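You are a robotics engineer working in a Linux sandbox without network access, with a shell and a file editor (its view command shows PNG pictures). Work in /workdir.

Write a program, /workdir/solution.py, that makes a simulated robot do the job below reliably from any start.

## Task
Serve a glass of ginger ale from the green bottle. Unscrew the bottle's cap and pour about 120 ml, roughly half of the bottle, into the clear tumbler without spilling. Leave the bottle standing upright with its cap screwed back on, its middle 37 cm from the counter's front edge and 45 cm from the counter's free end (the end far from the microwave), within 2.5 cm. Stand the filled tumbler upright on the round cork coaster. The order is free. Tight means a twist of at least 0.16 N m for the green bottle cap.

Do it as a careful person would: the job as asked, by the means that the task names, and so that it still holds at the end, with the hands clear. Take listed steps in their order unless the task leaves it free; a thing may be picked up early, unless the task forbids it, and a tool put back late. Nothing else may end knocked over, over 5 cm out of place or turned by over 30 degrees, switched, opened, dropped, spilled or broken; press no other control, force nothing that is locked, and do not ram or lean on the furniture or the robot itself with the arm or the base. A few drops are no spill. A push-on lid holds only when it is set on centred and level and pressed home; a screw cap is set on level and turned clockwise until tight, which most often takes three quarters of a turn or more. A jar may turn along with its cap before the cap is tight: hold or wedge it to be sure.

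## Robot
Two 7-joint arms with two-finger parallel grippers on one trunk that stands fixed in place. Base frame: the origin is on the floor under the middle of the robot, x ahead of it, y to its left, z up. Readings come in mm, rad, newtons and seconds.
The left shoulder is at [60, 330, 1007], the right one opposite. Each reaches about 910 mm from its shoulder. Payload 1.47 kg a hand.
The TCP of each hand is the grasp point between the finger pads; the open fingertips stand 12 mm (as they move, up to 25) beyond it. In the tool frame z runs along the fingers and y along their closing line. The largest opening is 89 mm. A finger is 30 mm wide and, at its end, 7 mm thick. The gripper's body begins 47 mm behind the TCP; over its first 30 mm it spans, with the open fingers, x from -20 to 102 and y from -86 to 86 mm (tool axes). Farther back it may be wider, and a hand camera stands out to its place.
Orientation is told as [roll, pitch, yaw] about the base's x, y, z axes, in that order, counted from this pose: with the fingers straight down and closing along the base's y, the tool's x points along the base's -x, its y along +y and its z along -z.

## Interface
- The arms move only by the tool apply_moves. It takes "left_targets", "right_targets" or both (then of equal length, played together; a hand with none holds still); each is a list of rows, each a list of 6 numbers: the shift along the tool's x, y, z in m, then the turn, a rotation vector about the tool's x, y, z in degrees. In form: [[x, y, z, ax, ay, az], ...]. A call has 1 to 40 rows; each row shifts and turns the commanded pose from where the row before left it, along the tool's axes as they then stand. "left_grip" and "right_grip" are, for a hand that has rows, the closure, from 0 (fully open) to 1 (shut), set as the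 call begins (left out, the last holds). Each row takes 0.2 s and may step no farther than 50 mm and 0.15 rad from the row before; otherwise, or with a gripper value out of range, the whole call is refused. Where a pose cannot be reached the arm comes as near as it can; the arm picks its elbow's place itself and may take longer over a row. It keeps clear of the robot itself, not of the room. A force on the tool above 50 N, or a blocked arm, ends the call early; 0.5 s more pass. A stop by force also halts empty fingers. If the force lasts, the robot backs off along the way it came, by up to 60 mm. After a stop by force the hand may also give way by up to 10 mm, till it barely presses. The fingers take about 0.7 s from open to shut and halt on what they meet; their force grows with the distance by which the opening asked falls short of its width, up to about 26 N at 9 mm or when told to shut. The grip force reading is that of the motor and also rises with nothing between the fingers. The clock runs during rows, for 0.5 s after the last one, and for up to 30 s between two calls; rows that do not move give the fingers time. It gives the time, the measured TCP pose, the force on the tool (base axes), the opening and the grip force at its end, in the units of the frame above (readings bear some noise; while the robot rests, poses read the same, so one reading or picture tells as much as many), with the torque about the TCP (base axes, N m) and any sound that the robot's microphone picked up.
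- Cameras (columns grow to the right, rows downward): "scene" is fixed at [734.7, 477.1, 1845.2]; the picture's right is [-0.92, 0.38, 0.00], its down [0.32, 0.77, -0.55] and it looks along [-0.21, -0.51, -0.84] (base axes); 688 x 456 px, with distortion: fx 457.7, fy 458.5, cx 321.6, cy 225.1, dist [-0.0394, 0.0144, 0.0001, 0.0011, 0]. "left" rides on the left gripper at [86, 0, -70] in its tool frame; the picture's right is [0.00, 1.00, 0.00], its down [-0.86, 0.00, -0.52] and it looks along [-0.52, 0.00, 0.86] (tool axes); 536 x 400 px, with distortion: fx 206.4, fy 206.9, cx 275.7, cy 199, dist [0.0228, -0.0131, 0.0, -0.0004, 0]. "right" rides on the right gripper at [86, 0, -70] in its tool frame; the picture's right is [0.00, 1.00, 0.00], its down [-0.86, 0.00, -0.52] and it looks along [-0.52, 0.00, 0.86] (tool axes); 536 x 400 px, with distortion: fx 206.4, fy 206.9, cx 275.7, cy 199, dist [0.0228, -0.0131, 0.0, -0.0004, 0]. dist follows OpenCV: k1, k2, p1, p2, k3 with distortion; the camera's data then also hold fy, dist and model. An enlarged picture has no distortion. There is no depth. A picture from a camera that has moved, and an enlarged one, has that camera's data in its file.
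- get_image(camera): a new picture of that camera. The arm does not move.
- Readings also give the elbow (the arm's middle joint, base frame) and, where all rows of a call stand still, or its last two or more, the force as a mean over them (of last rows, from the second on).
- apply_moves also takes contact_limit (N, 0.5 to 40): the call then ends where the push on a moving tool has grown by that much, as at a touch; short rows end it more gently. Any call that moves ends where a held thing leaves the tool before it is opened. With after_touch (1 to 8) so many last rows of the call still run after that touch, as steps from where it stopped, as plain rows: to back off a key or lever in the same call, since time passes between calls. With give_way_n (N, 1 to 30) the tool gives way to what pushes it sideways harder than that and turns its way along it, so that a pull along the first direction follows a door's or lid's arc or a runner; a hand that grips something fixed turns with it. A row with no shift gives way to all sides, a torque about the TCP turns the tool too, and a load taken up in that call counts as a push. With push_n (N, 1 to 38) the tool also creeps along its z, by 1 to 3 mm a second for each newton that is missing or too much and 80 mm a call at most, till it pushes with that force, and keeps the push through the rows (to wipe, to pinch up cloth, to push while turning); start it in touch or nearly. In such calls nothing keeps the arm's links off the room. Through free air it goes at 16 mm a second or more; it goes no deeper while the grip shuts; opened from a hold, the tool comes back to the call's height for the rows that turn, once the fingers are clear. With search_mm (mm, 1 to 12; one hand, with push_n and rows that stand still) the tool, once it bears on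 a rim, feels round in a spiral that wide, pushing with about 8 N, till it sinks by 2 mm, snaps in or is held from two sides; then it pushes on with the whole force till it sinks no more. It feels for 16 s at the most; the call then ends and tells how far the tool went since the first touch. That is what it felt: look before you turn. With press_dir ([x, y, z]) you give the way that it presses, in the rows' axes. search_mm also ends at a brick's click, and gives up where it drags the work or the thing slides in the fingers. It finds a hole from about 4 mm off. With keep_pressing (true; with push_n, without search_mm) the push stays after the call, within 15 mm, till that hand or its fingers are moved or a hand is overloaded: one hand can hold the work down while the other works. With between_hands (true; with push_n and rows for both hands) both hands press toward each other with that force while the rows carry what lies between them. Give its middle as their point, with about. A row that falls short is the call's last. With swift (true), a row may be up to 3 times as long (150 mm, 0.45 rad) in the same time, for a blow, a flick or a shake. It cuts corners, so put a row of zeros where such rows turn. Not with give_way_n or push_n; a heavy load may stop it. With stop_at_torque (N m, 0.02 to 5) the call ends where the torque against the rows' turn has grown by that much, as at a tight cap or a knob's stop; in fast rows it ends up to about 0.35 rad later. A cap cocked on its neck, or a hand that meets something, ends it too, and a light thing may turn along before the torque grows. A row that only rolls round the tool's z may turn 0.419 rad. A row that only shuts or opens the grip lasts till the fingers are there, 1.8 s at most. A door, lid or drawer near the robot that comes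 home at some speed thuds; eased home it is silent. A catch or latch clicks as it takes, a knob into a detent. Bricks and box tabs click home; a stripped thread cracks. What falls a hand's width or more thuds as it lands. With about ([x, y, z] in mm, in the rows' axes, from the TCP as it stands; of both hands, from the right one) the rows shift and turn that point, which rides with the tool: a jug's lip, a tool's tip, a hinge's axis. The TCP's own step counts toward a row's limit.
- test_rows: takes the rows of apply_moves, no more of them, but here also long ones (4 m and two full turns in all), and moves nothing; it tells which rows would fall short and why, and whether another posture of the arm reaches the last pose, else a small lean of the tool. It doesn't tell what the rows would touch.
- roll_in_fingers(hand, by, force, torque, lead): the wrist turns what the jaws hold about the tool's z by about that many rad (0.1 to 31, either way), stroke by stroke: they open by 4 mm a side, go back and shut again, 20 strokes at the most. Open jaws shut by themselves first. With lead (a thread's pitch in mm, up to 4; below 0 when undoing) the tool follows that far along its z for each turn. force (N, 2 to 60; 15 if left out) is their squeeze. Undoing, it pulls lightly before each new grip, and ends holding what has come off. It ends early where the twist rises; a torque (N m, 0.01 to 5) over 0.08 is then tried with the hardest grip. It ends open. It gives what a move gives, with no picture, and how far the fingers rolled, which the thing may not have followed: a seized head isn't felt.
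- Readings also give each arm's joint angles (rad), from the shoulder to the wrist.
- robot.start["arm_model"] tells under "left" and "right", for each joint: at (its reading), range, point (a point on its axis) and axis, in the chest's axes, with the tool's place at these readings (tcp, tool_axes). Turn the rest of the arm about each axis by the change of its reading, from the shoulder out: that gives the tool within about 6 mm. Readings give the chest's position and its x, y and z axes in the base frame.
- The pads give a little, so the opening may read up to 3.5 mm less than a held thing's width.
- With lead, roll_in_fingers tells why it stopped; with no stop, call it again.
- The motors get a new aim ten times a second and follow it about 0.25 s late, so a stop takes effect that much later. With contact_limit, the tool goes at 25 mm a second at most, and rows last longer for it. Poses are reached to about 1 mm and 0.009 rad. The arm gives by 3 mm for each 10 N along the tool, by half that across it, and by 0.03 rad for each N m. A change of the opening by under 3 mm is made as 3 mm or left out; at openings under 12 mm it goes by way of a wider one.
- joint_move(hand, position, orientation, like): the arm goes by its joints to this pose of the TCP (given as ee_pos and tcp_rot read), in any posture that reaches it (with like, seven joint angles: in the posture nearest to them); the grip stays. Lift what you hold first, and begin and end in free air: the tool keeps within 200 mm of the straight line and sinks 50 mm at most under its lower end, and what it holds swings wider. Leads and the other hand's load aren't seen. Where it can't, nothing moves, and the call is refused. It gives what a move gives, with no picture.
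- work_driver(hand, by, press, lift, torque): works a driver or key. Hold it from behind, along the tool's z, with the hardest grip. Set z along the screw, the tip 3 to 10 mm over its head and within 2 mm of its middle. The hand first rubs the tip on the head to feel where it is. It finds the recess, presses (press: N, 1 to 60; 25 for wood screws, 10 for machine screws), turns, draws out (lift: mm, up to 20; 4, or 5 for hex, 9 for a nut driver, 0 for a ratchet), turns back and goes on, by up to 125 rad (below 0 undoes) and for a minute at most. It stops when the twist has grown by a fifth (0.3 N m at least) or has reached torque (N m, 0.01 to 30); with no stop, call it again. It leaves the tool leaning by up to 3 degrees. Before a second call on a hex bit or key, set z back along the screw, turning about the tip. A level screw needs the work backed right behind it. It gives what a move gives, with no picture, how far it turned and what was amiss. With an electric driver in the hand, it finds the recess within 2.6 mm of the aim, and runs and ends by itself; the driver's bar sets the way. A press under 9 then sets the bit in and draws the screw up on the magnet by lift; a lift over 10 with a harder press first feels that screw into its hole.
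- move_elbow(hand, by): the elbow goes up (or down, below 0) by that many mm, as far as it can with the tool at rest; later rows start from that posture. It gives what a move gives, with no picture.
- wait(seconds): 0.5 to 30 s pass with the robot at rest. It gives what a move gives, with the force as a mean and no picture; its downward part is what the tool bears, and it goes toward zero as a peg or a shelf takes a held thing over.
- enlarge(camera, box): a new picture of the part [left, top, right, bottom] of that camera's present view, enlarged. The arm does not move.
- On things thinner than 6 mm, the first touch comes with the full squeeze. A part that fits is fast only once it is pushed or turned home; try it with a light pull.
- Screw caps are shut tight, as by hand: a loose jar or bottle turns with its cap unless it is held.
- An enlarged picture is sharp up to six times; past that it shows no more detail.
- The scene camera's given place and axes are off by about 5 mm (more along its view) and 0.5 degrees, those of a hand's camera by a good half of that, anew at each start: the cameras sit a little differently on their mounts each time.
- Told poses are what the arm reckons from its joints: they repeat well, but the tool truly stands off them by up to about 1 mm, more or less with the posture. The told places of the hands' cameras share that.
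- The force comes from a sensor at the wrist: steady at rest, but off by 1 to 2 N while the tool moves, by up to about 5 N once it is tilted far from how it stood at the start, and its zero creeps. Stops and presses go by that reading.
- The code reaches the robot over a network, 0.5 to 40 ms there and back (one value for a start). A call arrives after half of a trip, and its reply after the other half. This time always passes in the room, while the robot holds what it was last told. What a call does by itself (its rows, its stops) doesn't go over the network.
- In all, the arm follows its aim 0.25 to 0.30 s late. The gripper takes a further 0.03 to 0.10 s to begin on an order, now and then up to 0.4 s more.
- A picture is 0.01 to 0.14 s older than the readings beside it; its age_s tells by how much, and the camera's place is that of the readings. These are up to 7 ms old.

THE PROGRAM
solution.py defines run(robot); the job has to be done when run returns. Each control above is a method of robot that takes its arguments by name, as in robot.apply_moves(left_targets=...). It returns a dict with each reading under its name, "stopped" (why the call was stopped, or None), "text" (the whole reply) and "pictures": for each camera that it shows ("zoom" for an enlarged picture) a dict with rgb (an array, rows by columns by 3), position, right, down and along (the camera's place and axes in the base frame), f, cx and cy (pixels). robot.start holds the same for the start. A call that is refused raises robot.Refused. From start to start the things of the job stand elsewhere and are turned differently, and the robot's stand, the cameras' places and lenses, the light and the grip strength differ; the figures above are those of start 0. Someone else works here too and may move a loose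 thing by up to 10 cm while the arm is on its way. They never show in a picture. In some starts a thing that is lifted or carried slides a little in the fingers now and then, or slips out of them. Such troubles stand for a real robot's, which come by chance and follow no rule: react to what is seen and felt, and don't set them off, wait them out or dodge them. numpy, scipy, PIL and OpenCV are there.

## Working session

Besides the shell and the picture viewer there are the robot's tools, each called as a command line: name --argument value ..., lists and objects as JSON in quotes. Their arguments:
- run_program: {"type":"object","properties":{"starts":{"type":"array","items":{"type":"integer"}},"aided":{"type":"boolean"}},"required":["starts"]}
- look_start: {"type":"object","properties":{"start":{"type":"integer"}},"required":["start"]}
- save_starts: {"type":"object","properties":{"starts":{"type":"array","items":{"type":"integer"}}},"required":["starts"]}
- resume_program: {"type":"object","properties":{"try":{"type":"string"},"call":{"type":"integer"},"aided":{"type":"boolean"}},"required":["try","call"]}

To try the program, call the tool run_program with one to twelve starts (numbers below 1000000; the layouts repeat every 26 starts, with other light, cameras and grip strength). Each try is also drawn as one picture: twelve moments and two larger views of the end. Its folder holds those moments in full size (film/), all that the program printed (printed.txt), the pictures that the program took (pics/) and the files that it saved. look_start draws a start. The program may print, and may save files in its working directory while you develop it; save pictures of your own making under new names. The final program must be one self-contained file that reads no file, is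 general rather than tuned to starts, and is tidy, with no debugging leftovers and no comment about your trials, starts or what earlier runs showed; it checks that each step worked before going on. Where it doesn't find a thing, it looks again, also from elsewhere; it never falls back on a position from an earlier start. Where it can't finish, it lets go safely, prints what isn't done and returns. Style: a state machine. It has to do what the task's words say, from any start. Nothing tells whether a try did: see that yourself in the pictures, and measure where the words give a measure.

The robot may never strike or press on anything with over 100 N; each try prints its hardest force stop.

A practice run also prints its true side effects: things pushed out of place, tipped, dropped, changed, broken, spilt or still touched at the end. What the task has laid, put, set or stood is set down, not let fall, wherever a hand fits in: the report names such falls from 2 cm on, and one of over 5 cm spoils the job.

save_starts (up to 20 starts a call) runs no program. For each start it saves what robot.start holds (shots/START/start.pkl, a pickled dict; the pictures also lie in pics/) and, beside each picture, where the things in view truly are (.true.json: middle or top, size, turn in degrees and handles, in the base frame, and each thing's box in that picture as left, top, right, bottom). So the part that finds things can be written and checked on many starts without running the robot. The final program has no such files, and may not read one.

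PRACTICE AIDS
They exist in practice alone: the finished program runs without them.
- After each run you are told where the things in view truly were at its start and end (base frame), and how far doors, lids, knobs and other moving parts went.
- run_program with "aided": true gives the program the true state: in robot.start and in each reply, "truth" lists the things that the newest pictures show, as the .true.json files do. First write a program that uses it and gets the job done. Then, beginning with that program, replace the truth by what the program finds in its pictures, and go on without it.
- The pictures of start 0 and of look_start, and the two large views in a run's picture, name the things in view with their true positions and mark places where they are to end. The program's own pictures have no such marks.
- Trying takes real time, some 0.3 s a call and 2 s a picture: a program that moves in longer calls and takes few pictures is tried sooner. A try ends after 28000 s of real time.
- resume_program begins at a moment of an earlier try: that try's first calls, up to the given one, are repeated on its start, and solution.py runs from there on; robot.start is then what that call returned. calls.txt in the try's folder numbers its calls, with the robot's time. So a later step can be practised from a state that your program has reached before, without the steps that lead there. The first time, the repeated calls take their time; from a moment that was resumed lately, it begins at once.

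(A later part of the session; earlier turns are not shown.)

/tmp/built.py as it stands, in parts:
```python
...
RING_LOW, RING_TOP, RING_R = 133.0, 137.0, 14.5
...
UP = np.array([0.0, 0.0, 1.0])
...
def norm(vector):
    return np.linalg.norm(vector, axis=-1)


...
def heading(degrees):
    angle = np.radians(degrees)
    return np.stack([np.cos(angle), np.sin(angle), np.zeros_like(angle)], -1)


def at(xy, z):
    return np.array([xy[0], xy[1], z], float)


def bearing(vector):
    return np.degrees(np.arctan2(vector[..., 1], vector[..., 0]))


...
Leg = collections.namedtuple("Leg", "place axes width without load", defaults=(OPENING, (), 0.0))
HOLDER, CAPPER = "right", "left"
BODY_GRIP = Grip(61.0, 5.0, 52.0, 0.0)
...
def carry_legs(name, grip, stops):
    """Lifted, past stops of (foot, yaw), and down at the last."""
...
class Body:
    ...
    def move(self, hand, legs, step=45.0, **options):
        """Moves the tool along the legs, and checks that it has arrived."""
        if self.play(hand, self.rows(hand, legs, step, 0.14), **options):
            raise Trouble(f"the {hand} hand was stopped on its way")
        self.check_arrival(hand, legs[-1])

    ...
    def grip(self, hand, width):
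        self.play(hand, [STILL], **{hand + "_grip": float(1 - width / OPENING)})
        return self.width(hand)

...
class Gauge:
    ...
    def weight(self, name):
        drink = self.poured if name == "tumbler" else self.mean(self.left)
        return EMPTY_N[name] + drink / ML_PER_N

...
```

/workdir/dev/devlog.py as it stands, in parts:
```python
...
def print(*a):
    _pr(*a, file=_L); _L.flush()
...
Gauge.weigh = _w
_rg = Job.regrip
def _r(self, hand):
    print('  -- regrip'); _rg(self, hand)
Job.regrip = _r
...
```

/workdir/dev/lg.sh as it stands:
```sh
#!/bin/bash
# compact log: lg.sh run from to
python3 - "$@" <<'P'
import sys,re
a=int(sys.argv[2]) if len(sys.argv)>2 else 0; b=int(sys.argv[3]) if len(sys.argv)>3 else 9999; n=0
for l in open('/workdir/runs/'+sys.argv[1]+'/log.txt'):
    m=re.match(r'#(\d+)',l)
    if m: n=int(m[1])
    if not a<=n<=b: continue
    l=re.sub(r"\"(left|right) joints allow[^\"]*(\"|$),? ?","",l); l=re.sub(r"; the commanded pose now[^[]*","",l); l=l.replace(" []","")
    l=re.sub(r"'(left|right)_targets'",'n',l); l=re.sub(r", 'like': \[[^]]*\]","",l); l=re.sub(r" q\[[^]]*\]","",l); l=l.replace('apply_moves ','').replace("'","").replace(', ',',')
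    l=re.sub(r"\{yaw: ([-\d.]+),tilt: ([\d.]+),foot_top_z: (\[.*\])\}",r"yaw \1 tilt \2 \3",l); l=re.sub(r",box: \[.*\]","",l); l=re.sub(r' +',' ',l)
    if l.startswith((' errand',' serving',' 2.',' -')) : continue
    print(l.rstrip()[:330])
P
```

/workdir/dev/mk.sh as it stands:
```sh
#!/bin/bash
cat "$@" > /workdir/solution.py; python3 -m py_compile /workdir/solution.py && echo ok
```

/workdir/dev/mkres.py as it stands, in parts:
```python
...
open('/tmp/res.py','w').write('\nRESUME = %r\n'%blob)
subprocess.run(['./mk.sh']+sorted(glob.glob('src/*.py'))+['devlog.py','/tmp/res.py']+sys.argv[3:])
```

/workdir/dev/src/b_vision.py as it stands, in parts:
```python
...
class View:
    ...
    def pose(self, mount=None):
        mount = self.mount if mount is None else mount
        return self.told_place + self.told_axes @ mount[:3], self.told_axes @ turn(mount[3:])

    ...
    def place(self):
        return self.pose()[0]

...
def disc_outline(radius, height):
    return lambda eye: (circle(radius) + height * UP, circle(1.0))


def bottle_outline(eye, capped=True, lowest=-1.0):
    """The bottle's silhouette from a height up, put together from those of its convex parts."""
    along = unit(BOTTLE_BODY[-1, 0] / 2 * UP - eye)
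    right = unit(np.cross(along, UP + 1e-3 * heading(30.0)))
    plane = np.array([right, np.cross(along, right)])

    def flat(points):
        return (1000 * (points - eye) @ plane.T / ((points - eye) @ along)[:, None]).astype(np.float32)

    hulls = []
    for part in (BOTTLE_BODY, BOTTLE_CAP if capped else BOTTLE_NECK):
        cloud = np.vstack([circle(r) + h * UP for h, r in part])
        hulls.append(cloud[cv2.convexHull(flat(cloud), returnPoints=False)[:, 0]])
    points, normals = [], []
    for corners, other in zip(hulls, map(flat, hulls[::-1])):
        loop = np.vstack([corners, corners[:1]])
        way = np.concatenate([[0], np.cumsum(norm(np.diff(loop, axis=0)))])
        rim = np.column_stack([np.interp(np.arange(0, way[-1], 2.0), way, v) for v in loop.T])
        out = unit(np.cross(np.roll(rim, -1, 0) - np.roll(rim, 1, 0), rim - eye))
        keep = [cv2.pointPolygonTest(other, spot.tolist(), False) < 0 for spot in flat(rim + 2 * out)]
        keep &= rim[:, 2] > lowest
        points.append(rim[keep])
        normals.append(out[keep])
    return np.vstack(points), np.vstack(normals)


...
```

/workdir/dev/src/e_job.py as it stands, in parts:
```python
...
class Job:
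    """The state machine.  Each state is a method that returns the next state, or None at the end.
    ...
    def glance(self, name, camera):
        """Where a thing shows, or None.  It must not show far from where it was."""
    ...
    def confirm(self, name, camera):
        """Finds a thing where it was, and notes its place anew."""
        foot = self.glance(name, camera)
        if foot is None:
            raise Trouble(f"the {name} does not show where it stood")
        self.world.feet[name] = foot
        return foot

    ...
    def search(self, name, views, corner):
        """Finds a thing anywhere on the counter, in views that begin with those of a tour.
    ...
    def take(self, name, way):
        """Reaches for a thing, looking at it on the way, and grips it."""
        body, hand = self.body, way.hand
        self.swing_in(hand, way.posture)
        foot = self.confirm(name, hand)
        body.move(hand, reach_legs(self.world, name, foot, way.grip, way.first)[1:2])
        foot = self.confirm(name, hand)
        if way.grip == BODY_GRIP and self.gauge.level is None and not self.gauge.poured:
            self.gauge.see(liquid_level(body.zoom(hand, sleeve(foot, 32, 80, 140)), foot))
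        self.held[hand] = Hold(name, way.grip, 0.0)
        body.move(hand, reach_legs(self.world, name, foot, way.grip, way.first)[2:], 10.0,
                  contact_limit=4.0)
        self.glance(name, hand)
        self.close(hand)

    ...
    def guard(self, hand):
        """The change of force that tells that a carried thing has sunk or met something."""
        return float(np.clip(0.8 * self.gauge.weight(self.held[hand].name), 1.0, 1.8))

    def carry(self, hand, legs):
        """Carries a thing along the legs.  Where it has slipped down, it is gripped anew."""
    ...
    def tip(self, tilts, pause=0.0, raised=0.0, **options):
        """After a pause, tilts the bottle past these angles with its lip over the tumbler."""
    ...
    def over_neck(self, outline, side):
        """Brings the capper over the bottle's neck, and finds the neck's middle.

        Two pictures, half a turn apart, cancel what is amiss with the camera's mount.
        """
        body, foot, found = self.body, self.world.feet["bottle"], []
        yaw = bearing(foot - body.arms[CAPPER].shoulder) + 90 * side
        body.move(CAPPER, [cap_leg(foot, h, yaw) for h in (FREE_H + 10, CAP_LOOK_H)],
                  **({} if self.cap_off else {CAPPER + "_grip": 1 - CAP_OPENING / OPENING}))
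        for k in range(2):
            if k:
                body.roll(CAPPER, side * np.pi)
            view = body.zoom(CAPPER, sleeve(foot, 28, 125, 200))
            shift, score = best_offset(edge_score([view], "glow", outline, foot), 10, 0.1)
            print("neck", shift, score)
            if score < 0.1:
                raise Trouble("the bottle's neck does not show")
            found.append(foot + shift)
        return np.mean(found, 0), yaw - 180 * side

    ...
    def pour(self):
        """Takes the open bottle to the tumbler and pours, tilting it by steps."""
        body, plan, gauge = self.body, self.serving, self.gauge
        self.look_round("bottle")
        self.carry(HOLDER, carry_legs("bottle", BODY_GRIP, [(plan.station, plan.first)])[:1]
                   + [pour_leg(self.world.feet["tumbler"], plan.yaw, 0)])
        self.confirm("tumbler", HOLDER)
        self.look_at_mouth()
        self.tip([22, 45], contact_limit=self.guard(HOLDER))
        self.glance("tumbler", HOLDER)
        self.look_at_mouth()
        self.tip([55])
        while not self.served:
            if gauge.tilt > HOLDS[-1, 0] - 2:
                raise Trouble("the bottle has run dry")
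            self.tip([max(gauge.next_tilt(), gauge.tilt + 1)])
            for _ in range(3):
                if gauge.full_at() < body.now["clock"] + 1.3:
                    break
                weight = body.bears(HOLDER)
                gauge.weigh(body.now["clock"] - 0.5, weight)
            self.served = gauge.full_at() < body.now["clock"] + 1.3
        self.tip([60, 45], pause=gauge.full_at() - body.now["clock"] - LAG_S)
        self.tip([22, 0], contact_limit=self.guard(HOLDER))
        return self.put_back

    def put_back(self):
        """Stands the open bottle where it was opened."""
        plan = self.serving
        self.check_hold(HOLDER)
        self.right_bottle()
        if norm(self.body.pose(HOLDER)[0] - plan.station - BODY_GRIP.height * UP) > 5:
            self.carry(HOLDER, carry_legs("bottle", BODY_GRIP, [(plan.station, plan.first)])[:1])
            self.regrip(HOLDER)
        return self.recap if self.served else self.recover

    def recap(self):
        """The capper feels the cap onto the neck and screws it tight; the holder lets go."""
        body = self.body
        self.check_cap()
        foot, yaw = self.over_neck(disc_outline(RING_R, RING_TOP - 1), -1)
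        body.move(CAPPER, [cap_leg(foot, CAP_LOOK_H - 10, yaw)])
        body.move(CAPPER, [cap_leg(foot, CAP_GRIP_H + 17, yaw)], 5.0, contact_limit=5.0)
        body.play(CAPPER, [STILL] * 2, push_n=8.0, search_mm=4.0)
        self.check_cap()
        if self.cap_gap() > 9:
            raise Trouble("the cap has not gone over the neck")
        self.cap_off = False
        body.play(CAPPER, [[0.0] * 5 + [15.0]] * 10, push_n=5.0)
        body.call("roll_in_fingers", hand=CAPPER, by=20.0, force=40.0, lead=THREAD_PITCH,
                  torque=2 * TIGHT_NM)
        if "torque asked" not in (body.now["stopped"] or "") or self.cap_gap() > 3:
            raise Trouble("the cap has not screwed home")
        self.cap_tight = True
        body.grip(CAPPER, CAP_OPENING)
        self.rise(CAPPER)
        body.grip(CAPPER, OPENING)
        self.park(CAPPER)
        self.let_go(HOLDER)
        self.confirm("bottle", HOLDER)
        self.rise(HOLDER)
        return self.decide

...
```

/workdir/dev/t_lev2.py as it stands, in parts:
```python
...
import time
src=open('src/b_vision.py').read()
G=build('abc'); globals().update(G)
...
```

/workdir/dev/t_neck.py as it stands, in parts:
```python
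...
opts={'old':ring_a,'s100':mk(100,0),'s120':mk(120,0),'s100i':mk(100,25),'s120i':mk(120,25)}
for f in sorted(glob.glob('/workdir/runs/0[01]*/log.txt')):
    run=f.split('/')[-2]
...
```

```bash
cd /workdir/dev; python3 - <<'E'
s=open('src/b_vision.py').read()
s=s.replace('''def bottle_outline(eye,''','''def ring_outline(eye):
    """The near side of the ring round the open neck; its far side shows only through the neck."""
    angles = np.linspace(-100, 100, 41)
    out = heading(bearing(eye) + angles)
    return RING_R * out + np.where(np.abs(angles) > 85, RING_TOP, RING_LOW)[:, None] * UP, out


def bottle_outline(eye,''')
open('src/b_vision.py','w').write(s)
s=open('src/e_job.py').read()
s=s.replace("disc_outline(RING_R, RING_TOP - 1)","ring_outline")
s=s.replace('''            print("neck", shift, score)
            if score < 0.1:''','''            if score < 0.18:''')
s=s.replace('''        foot = self.confirm(name, hand)
        body.move(hand, [Leg(foot + grip.height * UP, body.pose(hand)[1])], 5.0, contact_limit=4.0)
''','''        seen = self.glance(name, hand)
        foot = self.world.feet[name] = self.world.feet[name] if seen is None else seen
        body.move(hand, [Leg(foot + grip.height * UP, body.pose(hand)[1])], 5.0, contact_limit=4.0)
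''')
s=s.replace("self.gauge.weight(self.held[hand].name), 1.0, 1.8))","self.gauge.weight(self.held[hand].name), 1.4, 1.8))")
s=s.replace("self.tip([22, 0], contact_limit=self.guard(HOLDER))","self.tip([22, 0], contact_limit=2.5)")
s=s.replace('''        if norm(self.body.pose(HOLDER)[0] - plan.station - BODY_GRIP.height * UP) > 5:
            self.carry(HOLDER, carry_legs("bottle", BODY_GRIP, [(plan.station, plan.first)])[:1])
''','''        place, axes = self.body.pose(HOLDER)
        if norm(place - plan.station - BODY_GRIP.height * UP) > 5:
            over, _ = carry_legs("bottle", BODY_GRIP, [(plan.station, plan.first)])
            self.carry(HOLDER, [Leg(at(place, over.place[2]), axes), over])
''')
open('src/e_job.py','w').write(s)
s=open('devlog.py').read()
s=s.replace("_rg = Job.regrip","""_on = Job.over_neck
def _o(self, *a):
    global best_offset
    bo = best_offset
    def spy(*x):
        r = bo(*x); print('      neck', r[0], round(float(r[1]), 2)); return r
    best_offset = spy
    try: r = _on(self, *a)
    finally: best_offset = bo
    print('      neck at', r[0]); return r
Job.over_neck = _o
_rg = Job.regrip""")
open('devlog.py','w').write(s)
E
./mk.sh src/*.py devlog.py; cat > ev.py <<'E'
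#!/usr/bin/env python3
# ev.py NNN: events of a batch
import sys,glob,re
for d in sorted(glob.glob('/workdir/runs/%s_start*'%sys.argv[1]),key=lambda s:int(s.split('start')[1])):
    try: L=open(d+'/log.txt').read().split('\n')
    except FileNotFoundError: continue
    out=[]; n=0; stops=0
    for l in L:
        m=re.match(r'#(\d+)',l)
        if m:
            n=int(m[1])
            if re.search(r"contact_limit': (1\.|2\.)",l) and 'STOP' in l: out.append('s%d'%n)
        if l.startswith('====='):
            if l[6:]!='decide': out.append(l[6:].upper()[:5])
        elif '!!' in l: out.append('['+l.strip()[3:].replace('TROUBLE ','')+']')
        elif '-- regrip' in l: out.append('rg%d'%n)
        elif l.startswith('poured'): out.append(l.replace(' level',' lv'))
    print(d.split('_')[-1],' '.join(out))
E
chmod +x ev.py; ./ev.py 014
```

```text
ok
start0 SURVE TRANS HOLD UNCAP POUR poured 120.8 lv 105.5 V0 223.6 PUT_B rg89 RECAP TRANS TRANS s159 s163 s165 INSPE
start4 SURVE TRANS s27 rg28 TRANS HOLD UNCAP POUR s127 [#127 pour the bottle has sunk or met something while it was tilted] PUT_B s130 s132 s134 s136 rg139 [#144 put_back the bottle does not show where it stood] RECOV HOLD RECAP TRANS s190 s194 s196 s198 INSPE
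start5 SURVE TRANS TRANS HOLD UNCAP POUR s117 [#117 pour the bottle has sunk or met something while it was tilted] PUT_B s120 rg123 RECAP TRANS s162 INSPE
```

run_program --starts '[1,2,3,6,7,8,9,10,11,12,13,14]' --aided true

```text
start 1: the program ran to its end; ended at 546 s after 375 calls; force stops 0; side effects: green bottle/cap tipped; picture: runs/015_start1/film.png
truly, at the start (base frame, mm): green bottle middle [748.0, -195.0, 999.0], turned -1.0 degrees; tumbler middle [544.0, -180.0, 971.0], turned -122.0 degrees; counter top top [735.0, 120.0, 925.0], turned 0.0 degrees; coaster middle [467.0, 244.0, 928.0], turned 164.0 degrees
truly, at the end (base frame, mm): green bottle middle [480.0, 123.0, 999.0], turned 25.0 degrees; tumbler middle [610.0, 123.0, 971.0], turned -130.0 degrees; counter top top [735.0, 120.0, 925.0], turned 0.0 degrees; coaster middle [467.0, 244.0, 928.0], turned 164.0 degrees; pill bottle cap middle [900.0, 236.0, 1044.0], turned 0.0 degrees
truly, parts that move: top counter drawer slides from 0 (shut) to 400 (open) mm: 0 at the start, 0 to 0 on the way, 0 at the end
poured 121.0 level 105.25 V0 222.7
end t=546 real=2553 calls=375 setbacks=15 ['the cap is not tight on the bottle', 'the bottle is not at its place', 'the tumbler is not on the coaster']

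start 2: the program ran to its end; ended at 498 s after 242 calls; force stops 0; side effects: none; picture: runs/015_start2/film.png
truly, at the start (base frame, mm): green bottle middle [714.0, -432.0, 999.0], turned -120.0 degrees; tumbler middle [730.0, -322.0, 971.0], turned -102.0 degrees; counter top top [735.0, 120.0, 925.0], turned 0.0 degrees; coaster middle [498.0, 3.0, 928.0], turned -165.0 degrees
truly, at the end (base frame, mm): green bottle middle [757.0, -99.0, 999.0], turned -107.0 degrees; tumbler middle [498.0, 3.0, 977.0], turned -37.0 degrees; counter top top [735.0, 120.0, 925.0], turned 0.0 degrees; coaster middle [498.0, 3.0, 928.0], turned -165.0 degrees
truly, parts that move: top counter drawer slides from 0 (shut) to 400 (open) mm: 0 at the start, 0 to 0 on the way, 0 at the end
poured 120.8 level 105.25 V0 206.3
end t=497 real=2147 calls=242 setbacks=1 []

start 3: the program ran to its end; ended at 394 s after 173 calls; force stops 0; side effects: none; picture: runs/015_start3/film.png
truly, at the start (base frame, mm): green bottle middle [815.0, -49.0, 999.0], turned 84.0 degrees; tumbler middle [698.0, 22.0, 971.0], turned 124.0 degrees; counter top top [685.0, 370.0, 925.0], turned 0.0 degrees; coaster middle [413.0, 54.0, 928.0], turned 38.0 degrees
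truly, at the end (base frame, mm): green bottle middle [704.0, 150.0, 999.0], turned 46.0 degrees; tumbler middle [413.0, 56.0, 977.0], turned 113.0 degrees; counter top top [685.0, 370.0, 925.0], turned 0.0 degrees; coaster middle [413.0, 54.0, 928.0], turned 37.0 degrees
poured 120.3 level 104.0 V0 221.4
end t=393 real=1726 calls=173 setbacks=1 []

start 6: the program ran to its end; ended at 530 s after 260 calls; force stops 0; side effects: none; picture: runs/015_start6/film.png
truly, at the start (base frame, mm): green bottle middle [684.0, -417.0, 999.0], turned -129.0 degrees; tumbler middle [538.0, -206.0, 971.0], turned 46.0 degrees; counter top top [735.0, 120.0, 925.0], turned 0.0 degrees; coaster middle [440.0, -31.0, 928.0], turned -160.0 degrees
truly, at the end (base frame, mm): green bottle middle [759.0, -97.0, 999.0], turned -90.0 degrees; tumbler middle [440.0, -26.0, 977.0], turned 40.0 degrees; counter top top [735.0, 120.0, 925.0], turned 0.0 degrees; coaster middle [440.0, -31.0, 928.0], turned -160.0 degrees
truly, parts that move: top counter drawer slides from 0 (shut) to 400 (open) mm: 0 at the start, 0 to 0 on the way, 0 at the end
poured 121.1 level 105.25 V0 222.2
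end t=530 real=2237 calls=260 setbacks=2 []

start 7: the program ran to its end; ended at 394 s after 176 calls; force stops 0; side effects: none; picture: runs/015_start7/film.png
truly, at the start (base frame, mm): green bottle middle [671.0, -59.0, 999.0], turned 52.0 degrees; tumbler middle [441.0, -198.0, 971.0], turned -77.0 degrees; counter top top [685.0, 70.0, 925.0], turned 0.0 degrees; coaster middle [453.0, 173.0, 928.0], turned 143.0 degrees; green bottle cap middle [671.0, -59.0, 1070.0], turned 52.0 degrees
truly, at the end (base frame, mm): green bottle middle [704.0, -147.0, 999.0], turned 56.0 degrees; tumbler middle [453.0, 175.0, 977.0], turned -73.0 degrees; counter top top [685.0, 70.0, 925.0], turned 0.0 degrees; coaster middle [453.0, 173.0, 928.0], turned 143.0 degrees
truly, parts that move: soup can ring pull turns from 0 (shut) to 90 (open) degrees: -0 at the start, -0 to -0 on the way, -0 at the end
poured 122.0 level 105.25 V0 224.5
end t=393 real=1592 calls=176 setbacks=0 []

start 8: the program ran to its end; ended at 401 s after 172 calls; force stops 0; side effects: none; picture: runs/015_start8/film.png
truly, at the start (base frame, mm): green bottle middle [697.0, -233.0, 999.0], turned 129.0 degrees; tumbler middle [659.0, -7.0, 971.0], turned -21.0 degrees; counter top top [735.0, 70.0, 925.0], turned 0.0 degrees; coaster middle [504.0, -36.0, 928.0], turned 78.0 degrees; green bottle cap middle [697.0, -233.0, 1070.0], turned 129.0 degrees
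truly, at the end (base frame, mm): green bottle middle [755.0, -147.0, 999.0], turned 165.0 degrees; tumbler middle [504.0, -35.0, 977.0], turned 16.0 degrees; counter top top [735.0, 70.0, 925.0], turned 0.0 degrees; coaster middle [504.0, -36.0, 928.0], turned 78.0 degrees; soup can lid middle [550.0, 804.0, 1027.0], turned -10.0 degrees; soup can middle [550.0, 804.0, 976.0], turned -10.0 degrees
truly, parts that move: top counter drawer slides from 0 (shut) to 400 (open) mm: 0 at the start, 0 to 0 on the way, 0 at the end; second counter drawer slides from 0 (shut) to 400 (open) mm: 0 at the start, 0 to 0 on the way, 0 at the end
poured 120.5 level 105.25 V0 219.7
end t=400 real=1755 calls=172 setbacks=0 []

start 9: the program ran to its end; ended at 564 s after 217 calls; force stops 0; side effects: none; picture: runs/015_start9/film.png
truly, at the start (base frame, mm): green bottle middle [780.0, -115.0, 999.0], turned 47.0 degrees; tumbler middle [468.0, -92.0, 971.0], turned 154.0 degrees; counter top top [735.0, 120.0, 925.0], turned 0.0 degrees; coaster middle [552.0, 142.0, 928.0], turned -106.0 degrees
truly, at the end (base frame, mm): green bottle middle [755.0, -97.0, 999.0], turned 42.0 degrees; tumbler middle [552.0, 144.0, 977.0], turned 167.0 degrees; counter top top [735.0, 120.0, 925.0], turned 0.0 degrees; coaster middle [552.0, 142.0, 928.0], turned -106.0 degrees
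truly, parts that move: top counter drawer slides from 0 (shut) to 400 (open) mm: 0 at the start, 0 to 0 on the way, 0 at the end
poured 120.6 level 105.25 V0 224.0
end t=564 real=2133 calls=217 setbacks=1 []

start 10: the program ran to its end; ended at 412 s after 185 calls; force stops 0; side effects: none; picture: runs/015_start10/film.png
truly, at the start (base frame, mm): green bottle middle [629.0, -288.0, 999.0], turned 142.0 degrees; tumbler middle [373.0, -148.0, 971.0], turned 62.0 degrees; counter top top [685.0, 120.0, 925.0], turned 0.0 degrees; coaster middle [559.0, 141.0, 928.0], turned 60.0 degrees; green bottle cap middle [629.0, -288.0, 1070.0], turned 142.0 degrees
truly, at the end (base frame, mm): green bottle middle [704.0, -99.0, 999.0], turned 150.0 degrees; tumbler middle [561.0, 142.0, 977.0], turned 45.0 degrees; counter top top [685.0, 120.0, 925.0], turned 0.0 degrees; coaster middle [559.0, 141.0, 928.0], turned 60.0 degrees; green bottle cap middle [704.0, -99.0, 1070.0], turned 150.0 degrees; pill bottle cap middle [850.0, 244.0, 1044.0], turned 0.0 degrees; top counter drawer middle [553.0, -220.0, 773.0], slid to 0.0 (shut 0.0, open 400.0); pill bottle middle [850.0, 244.0, 986.0], turned 0.0 degrees
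truly, parts that move: top counter drawer slides from 0 (shut) to 400 (open) mm: 0 at the start, 0 to 0 on the way, 0 at the end; second counter drawer slides from 0 (shut) to 400 (open) mm: 0 at the start, 0 to 0 on the way, 0 at the end
poured 120.3 level 105.25 V0 227.6
end t=412 real=1608 calls=185 setbacks=0 []

start 11: the program ran to its end; ended at 575 s after 373 calls; force stops 0; side effects: none; picture: runs/015_start11/film.png
truly, at the start (base frame, mm): green bottle middle [845.0, -167.0, 999.0], turned -23.0 degrees; tumbler middle [604.0, 12.0, 971.0], turned -10.0 degrees; counter top top [735.0, 320.0, 925.0], turned 0.0 degrees; coaster middle [648.0, 219.0, 928.0], turned -2.0 degrees
truly, at the end (base frame, mm): green bottle middle [540.0, 181.0, 999.0], turned 0.0 degrees; tumbler middle [650.0, 218.0, 977.0], turned 0.0 degrees; counter top top [735.0, 320.0, 925.0], turned 0.0 degrees; coaster middle [648.0, 219.0, 928.0], turned -2.0 degrees; green bottle cap middle [463.0, 293.0, 932.0], turned -134.0 degrees; top counter drawer middle [603.0, -20.0, 773.0], slid to 0.0 (shut 0.0, open 400.0)
truly, parts that move: top counter drawer slides from 0 (shut) to 400 (open) mm: 0 at the start, 0 to 0 on the way, 0 at the end
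poured 120.5 level 105.0 V0 223.4
end t=575 real=2357 calls=373 setbacks=15 ['the cap is not tight on the bottle', 'the bottle is not at its place']

start 12: the program ran to its end; ended at 407 s after 174 calls; force stops 0; side effects: none; picture: runs/015_start12/film.png
truly, at the start (base frame, mm): green bottle middle [816.0, -112.0, 999.0], turned -55.0 degrees; tumbler middle [570.0, 135.0, 971.0], turned -92.0 degrees; counter top top [685.0, 70.0, 925.0], turned 0.0 degrees; coaster middle [386.0, 220.0, 928.0], turned 173.0 degrees
truly, at the end (base frame, mm): green bottle middle [702.0, -149.0, 999.0], turned -24.0 degrees; tumbler middle [385.0, 220.0, 977.0], turned -89.0 degrees; counter top top [685.0, 70.0, 925.0], turned 0.0 degrees; coaster middle [386.0, 220.0, 928.0], turned 173.0 degrees
poured 121.5 level 105.5 V0 223.4
end t=406 real=1762 calls=174 setbacks=0 []

start 13: the program ran to its end; ended at 405 s after 180 calls; force stops 0; side effects: none; picture: runs/015_start13/film.png
truly, at the start (base frame, mm): green bottle middle [736.0, -147.0, 999.0], turned 74.0 degrees; tumbler middle [579.0, 65.0, 971.0], turned 42.0 degrees; counter top top [735.0, 120.0, 925.0], turned 0.0 degrees; coaster middle [723.0, 191.0, 928.0], turned -92.0 degrees
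truly, at the end (base frame, mm): green bottle middle [755.0, -98.0, 999.0], turned 89.0 degrees; tumbler middle [724.0, 190.0, 977.0], turned 39.0 degrees; counter top top [735.0, 120.0, 925.0], turned 0.0 degrees; coaster middle [723.0, 191.0, 928.0], turned -92.0 degrees; green bottle cap middle [755.0, -98.0, 1070.0], turned 88.0 degrees; pill bottle cap middle [900.0, 368.0, 1044.0], turned 0.0 degrees; pill bottle middle [900.0, 368.0, 986.0], turned 0.0 degrees; top counter drawer middle [603.0, -220.0, 773.0], slid to 0.0 (shut 0.0, open 400.0)
truly, parts that move: top counter drawer slides from 0 (shut) to 400 (open) mm: 0 at the start, 0 to 0 on the way, 0 at the end
poured 120.7 level 98.0 V0 209.8
end t=402 real=1613 calls=180 setbacks=0 []

start 14: the program ran to its end; ended at 381 s after 176 calls; force stops 0; side effects: none; picture: runs/015_start14/film.png
truly, at the start (base frame, mm): green bottle middle [729.0, -221.0, 999.0], turned -73.0 degrees; tumbler middle [597.0, -29.0, 971.0], turned -50.0 degrees; counter top top [735.0, 120.0, 925.0], turned 0.0 degrees; coaster middle [524.0, 162.0, 928.0], turned 24.0 degrees
truly, at the end (base frame, mm): green bottle middle [755.0, -98.0, 999.0], turned -78.0 degrees; tumbler middle [526.0, 161.0, 977.0], turned -62.0 degrees; counter top top [735.0, 120.0, 925.0], turned 0.0 degrees; coaster middle [524.0, 162.0, 928.0], turned 24.0 degrees
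truly, parts that move: top counter drawer slides from 0 (shut) to 400 (open) mm: 0 at the start, 0 to 0 on the way, 0 at the end; soup can ring pull turns from 0 (shut) to 90 (open) degrees: -0 at the start, -0 to -0 on the way, -0 at the end
poured 120.5 level 105.25 V0 222.8
end t=381 real=1553 calls=176 setbacks=0 []
```

```bash
cd /workdir/dev; ./ev.py 015 | cut -c1-1100
```

```text
start1 SURVE TRANS TRANS HOLD UNCAP [#85 uncap the left arm has not reached its posture] RECOV HOLD POUR poured 121.0 lv 105.25 V0 222.7 PUT_B rg136 RECAP [#143 recap the cap is not between the fingers] RECOV HOLD RECAP [#160 recap the cap is not between the fingers] RECOV HOLD RECAP [#177 recap the cap is not between the fingers] RECOV HOLD RECAP [#194 recap the cap is not between the fingers] RECOV HOLD RECAP [#211 recap the cap is not between the fingers] RECOV HOLD RECAP [#228 recap the cap is not between the fingers] RECOV HOLD RECAP [#245 recap the cap is not between the fingers] RECOV HOLD RECAP [#262 recap the cap is not between the fingers] RECOV HOLD RECAP [#279 recap the cap is not between the fingers] RECOV HOLD RECAP [#296 recap the cap is not between the fingers] RECOV HOLD RECAP [#313 recap the cap is not between the fingers] RECOV HOLD RECAP [#330 recap the cap is not between the fingers] RECOV HOLD RECAP [#347 recap the cap is not between the fingers] RECOV HOLD RECAP [#364 recap the cap is not between the fingers] GIVE_
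start2 SURVE TRANS TRANS HOLD UNCAP POUR s93 [#93 pour the bottle has sunk or met something while it was tilted] PUT_B rg99 RECOV HOLD POUR poured 120.8 lv 105.25 V0 206.3 PUT_B s154 rg157 RECAP TRANS TRANS INSPE
start3 SURVE TRANS HOLD UNCAP POUR poured 120.3 lv 104.0 V0 221.4 PUT_B rg90 RECAP TRANS [#134 transfer the coaster does not show where it stood] RECOV TRANS INSPE
start6 SURVE TRANS TRANS HOLD UNCAP POUR s91 [#91 pour the bottle has sunk or met something while it was tilted] PUT_B s94 rg95 rg108 RECOV HOLD POUR poured 121.1 lv 105.25 V0 222.2 PUT_B rg176 RECAP TRANS [#220 transfer the coaster does not show where it stood] RECOV TRANS INSPE
start7 SURVE TRANS TRANS HOLD UNCAP POUR poured 122.0 lv 105.25 V0 224.5 PUT_B rg121 RECAP TRANS INSPE
start8 SURVE TRANS HOLD UNCAP POUR poured 120.5 lv 105.25 V0 219.7 PUT_B rg90 RECAP TRANS TRANS INSPE
start9 SURVE TRANS TRANS HOLD UNCAP POUR poured 120.6 lv 105.25 V0 224.0 PUT_B rg122 RECAP [#138 recap the cap has not screwed home] RECOV HOLD UNCAP RECAP TRANS INSPE
start10 SURVE TRANS TRANS HOLD UNCAP POUR poured 120.3 lv 105.25 V0 227.6 PUT_B rg121 RECAP TRANS INSPE
start11 SURVE TRANS TRANS HOLD UNCAP POUR poured 120.5 lv 105.0 V0 223.4 PUT_B rg119 RECAP [#127 recap the left hand was stopped on its way] RECOV HOLD RECAP [#144 recap the cap is not between the fingers] RECOV HOLD RECAP [#161 recap the cap is not between the fingers] RECOV HOLD RECAP [#178 recap the cap is not between the fingers] RECOV HOLD RECAP [#195 recap the cap is not between the fingers] RECOV HOLD RECAP [#212 recap the cap is not between the fingers] RECOV HOLD RECAP [#229 recap the cap is not between the fingers] RECOV HOLD RECAP [#246 recap the cap is not between the fingers] RECOV HOLD RECAP [#263 recap the cap is not between the fingers] RECOV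 HOLD RECAP [#279 recap the cap is not between the fingers] RECOV HOLD RECAP [#295 recap the cap is not between the fingers] RECOV HOLD RECAP [#312 recap the cap is not between the fingers] RECOV HOLD RECAP [#328 recap the cap is not between the fingers] RECOV HOLD RECAP [#345 recap the cap is not between the fingers] RECOV HOLD RECAP [#362 recap the cap is not between the fingers] GIVE_
start12 SURVE TRANS HOLD UNCAP POUR poured 121.5 lv 105.5 V0 223.4 PUT_B rg91 RECAP TRANS TRANS INSPE
start13 SURVE TRANS TRANS HOLD UNCAP POUR poured 120.7 lv 98.0 V0 209.8 PUT_B rg118 RECAP TRANS INSPE
start14 SURVE TRANS TRANS HOLD UNCAP POUR poured 120.5 lv 105.25 V0 222.8 PUT_B rg121 RECAP TRANS INSPE
```

```bash
cd /workdir/dev; ./lg.sh 015_start1 76 92 | cut -c1-420; echo; ./lg.sh 015_start11 76 86 | cut -c1-330;  ./lg.sh 015_start11 125 131 | cut -c1-420
```

```text
#76 t=144.1 (2s) enlarge {camera: left}
 neck [ 0.14 -2.46 0. ] 0.26
#77 t=146.4 (7s) {n: 8} | l p[464.6,124.5,1133.0] w46.4 F[0.1,-0.1,0.1] T[0.01,0.01,-0.01] [hardest press of base,trunk or arm so far: 56 N,stops so far: 2]
#78 t=146.4 (2s) enlarge {camera: left}
 neck [0.38 1. 0. ] 0.49
 neck at [464.46 123.53 923. ]
#79 t=147.2 (3s) {n: 1} | l p[464.0,123.1,1122.2] w46.4 F[0.0,-0.2,0.4] T[0.02,-0.01,0.0] [hardest press of base,trunk or arm so far: 56 N,stops so far: 2]
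#80 t=149.3 (6s) {n: 8,contact_limit: 5.0} | l p[464.7,124.2,1087.0] w46.4 F[0.0,-0.1,0.5] T[0.01,0.0,-0.01] [hardest press of base,trunk or arm so far: 56 N,stops so far: 2]
#81 t=150.3 (4s) {n: 1,left_grip: 1.0} | l p[464.5,124.2,1087.1] w29.6 F[-0.02,-0.03,0.28] T[-0.01,0.02,0.0] [hardest press of base,trunk or arm so far: 56 N,stops so far: 2]
#82 t=209.5 (203s) roll_in_fingers {hand: left,by: -24.0,force: 40.0,lead: -3.0} | l p[463.1,124.3,1098.4] w30.0 F[0.0,0.0,0.0] T[-0.01,0.01,-0.02] STOP it has come off its thread and is still held [hardest press of base,trunk or arm so far: 56 N,stops so far: 2,fingers rolled: -13.631,strokes: 6,stopped: it has come off its thr
 truth green bottle cap [ 463. 124. 1081.] yaw 99.0 tilt 1 [1074.0,1089.0]
#83 t=210.8 (7s) {n: 4,contact_limit: 5.0} | l p[462.7,124.2,1112.3] w30.0 F[0.0,-0.2,0.2] T[0.04,-0.01,-0.02] [hardest press of base,trunk or arm so far: 56 N,stops so far: 2]
 truth green bottle cap [ 463. 124. 1095.] yaw 99.0 tilt 1 [1088.0,1103.0]
#84 t=211.6 (4s) {n: 1} | l p[463.2,124.7,1148.7] w30.0 F[0.0,-0.2,-0.2] T[0.02,-0.01,-0.01] [hardest press of base,trunk or arm so far: 56 N,stops so far: 2]
 truth green bottle cap [ 463. 124. 1132.] yaw 99.0 tilt 0 [1124.0,1139.0]
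#85 t=213.9 (10s) joint_move {hand: left} | l p[448.5,342.9,1205.5] w0.0 F[-1.2,4.4,1.5] T[-0.42,-0.16,-0.01] STOP stopped (left hand): the held thing left the tool; the commanded pose is now the measured one [heard: thud,hardest press of base,trunk or arm so far: 56 N,stops so far: 2,stopped (left hand): the held thing left the
 truth green bottle [ 462. 125. 1000.] yaw 37.0 tilt 0 [925.0,1074.0]
 truth green bottle cap [457. 311. 944.] yaw -103.0 tilt 92 [924.0,965.0]
 !! #85 uncap TROUBLE the left arm has not reached its posture
uncap: the left arm has not reached its posture
===== recover
#86 t=214.8 (4s) {n: 2,contact_limit: 3.5} | r p[464.1,124.4,983.8] w52.8 F[-0.4,0.5,-0.2] T[-0.09,0.11,-0.14] STOP stopped in row 2 (right hand): the force on the tool changed by as much as was asked[hardest press of base,trunk or arm so far: 56 N,stops so far: 2,"stopped in row 2 (right hand): the force on the tool changed by 
 truth green bottle [ 463. 124. 1000.] yaw 37.0 tilt 0 [925.0,1074.0]
 truth green bottle cap [515. 554. 940.] yaw 76.0 tilt 90 [925.0,956.0]
#87 t=215.9 (4s) wait {seconds: 0.5} | l p[449.5,336.3,1204.6] w0.0 F[-0.16,0.03,0.15] T[-0.03,-0.02,0.0] | r p[464.1,124.4,983.8] w52.8 F[-0.4,0.42,-0.11] T[-0.09,0.11,-0.12] [hardest press of base,trunk or arm so far: 56 N,stops so far: 2]
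#88 t=217.0 (6s) {n: 1,right_grip: 0.0} | r p[464.1,124.4,983.8] w88.8 F[-0.42,0.22,-0.23] T[-0.08,0.09,-0.13] [hardest press of base,trunk or arm so far: 56 N,stops so far: 2]
#89 t=218.2 (6s) {n: 3} | r p[440.6,48.0,990.3] w88.8 F[-0.8,0.1,-0.4] T[-0.06,0.08,-0.16] [hardest press of base,trunk or arm so far: 56 N,stops so far: 2]
#90 t=219.5 (6s) {n: 4} | r p[440.7,47.7,1150.0] w88.8 F[-0.3,0.0,-0.4] T[-0.05,0.06,-0.13] [hardest press of base,trunk or arm so far: 56 N,stops so far: 2]
#91 t=219.5 (3s) enlarge {camera: right}
 find bottle 1 [([465.0,123.9,923.9],1.32)]
#92 t=219.5 (2s) enlarge {camera: left}
 find coaster 1 [([467.5,243.9,923.9],1.86)]

#76 t=146.4 (2s) enlarge {camera: left}
 neck [ 1.09 -0.52 0. ] 0.34
#77 t=148.7 (6s) {n: 8} | l p[519.8,180.3,1133.4] w45.4 F[-0.2,0.2,0.4] T[-0.05,-0.03,0.0]
#78 t=148.7 (2s) enlarge {camera: left}
 neck [0.46 1.86 0. ] 0.59
 neck at [522.12 181.43 924. ]
#79 t=149.6 (2s) {n: 1} | l p[521.9,181.8,1124.8] w45.4 F[-0.5,0.1,-0.1] T[-0.03,-0.08,-0.01]
#80 t=151.7 (6s) {n: 8,contact_limit: 5.0} | l p[522.8,181.6,1087.8] w45.4 F[-0.2,-0.3,0.4] T[0.03,-0.06,-0.02]
#81 t=152.9 (3s) {n: 1,left_grip: 1.0} | l p[522.6,181.7,1087.8] w30.4 F[-0.77,-0.01,0.36] T[0.04,0.03,0.0]
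#82 t=213.3 (160s) roll_in_fingers {hand: left,by: -24.0,force: 40.0,lead: -3.0} | l p[521.0,181.0,1098.5] w30.1 F[-0.1,-0.5,-0.1] T[0.04,-0.02,-0.02] STOP it has come off its thread and is still held [fingers rolled: -13.631,strokes: 6,stopped: it has come off its thread and is still held]
 truth green bottle cap [ 521. 181. 1081.] yaw 75.0 tilt 0 [1073.0,1088.0]
#83 t=214.7 (6s) {n: 4,contact_limit: 5.0} | l p[520.9,181.3,1113.9] w30.1 F[0.1,-0.1,-0.2] T[0.01,0.01,-0.01]
 truth green bottle cap [ 521. 181. 1096.] yaw 75.0 tilt 0 [1088.0,1104.0]
#84 t=215.4 (3s) {n: 1} | l p[521.2,181.2,1148.4] w30.1 F[0.1,0.2,-0.2] T[-0.04,0.02,0.0]
 truth green bottle cap [ 521. 181. 1131.] yaw 75.0 tilt 0 [1123.0,1138.0]
#85 t=218.9 (12s) joint_move {hand: left} | l p[349.7,520.4,1215.4] w30.1 F[-0.3,-0.3,-0.1] T[0.04,-0.06,-0.01]
 truth green bottle cap [ 349. 520. 1197.] yaw -27.0 tilt 1 [1190.0,1205.0]
===== pour
#86 t=218.9 (3s) enlarge {camera: scene}
 find coaster 1 [([649.0,215.9,924.0],1.63)]
#125 t=264.1 (4s) wait {seconds: 0.5} | l p[350.0,520.2,1215.5] w30.1 F[0.11,-0.02,-0.1] T[-0.01,0.02,0.0] | r p[521.7,179.2,985.0] w72.3 F[-1.24,0.29,0.8] T[-0.12,-0.01,-0.11]
#126 t=265.6 (6s) {n: 1,right_grip: 1.0} | r p[522.3,179.8,985.1] w53.1 F[-1.13,0.47,1.04] T[-0.15,-0.02,-0.1]
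 truth green bottle [ 523. 182. 1000.] yaw 12.0 tilt 0 [925.0,1074.0]
===== recap
#127 t=268.9 (13s) {n: 19} | l p[479.4,263.7,1173.5] w0.0 F[0.1,0.1,-0.4] T[-0.02,0.01,-0.01] STOP stopped in row 14 (left hand): the held thing left the tool; the commanded pose is now the measured one [heard: thud,stopped in row 14 (left hand): the held thing left the tool; the commanded pose is now the measured one]
 truth green bottle [523. 181. 999.] yaw 12.0 tilt 0 [925.0,1074.0]
 truth green bottle cap [469. 289. 933.] yaw -134.0 tilt 1 [925.0,941.0]
 !! #127 recap TROUBLE the left hand was stopped on its way
recap: the left hand was stopped on its way
===== recover
#128 t=269.9 (4s) {n: 3,contact_limit: 3.5} | r p[522.2,179.7,985.1] w53.1 F[-0.9,0.6,0.8] T[-0.12,-0.02,-0.08] STOP stopped in row 3 (right hand): the force on the tool changed by as much as was asked["stopped in row 3 (right hand): the force on the tool changed by as much as was asked
 truth green bottle cap [463. 293. 932.] yaw -134.0 tilt 0 [925.0,940.0]
#129 t=270.9 (3s) wait {seconds: 0.5} | l p[479.4,263.7,1173.5] w0.0 F[-0.04,-0.13,0.09] T[0.02,-0.03,-0.01] | r p[522.2,179.7,985.1] w53.1 F[-0.94,0.58,1.07] T[-0.12,-0.02,-0.09]
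#130 t=272.1 (7s) {n: 1,right_grip: 0.0} | r p[522.2,179.7,985.0] w89.0 F[-0.93,0.47,0.81] T[-0.13,-0.01,-0.08]
#131 t=273.3 (4s) {n: 3} | r p[497.3,104.8,991.0] w89.0 F[-0.9,0.3,0.9] T[-0.14,0.01,-0.07]
```

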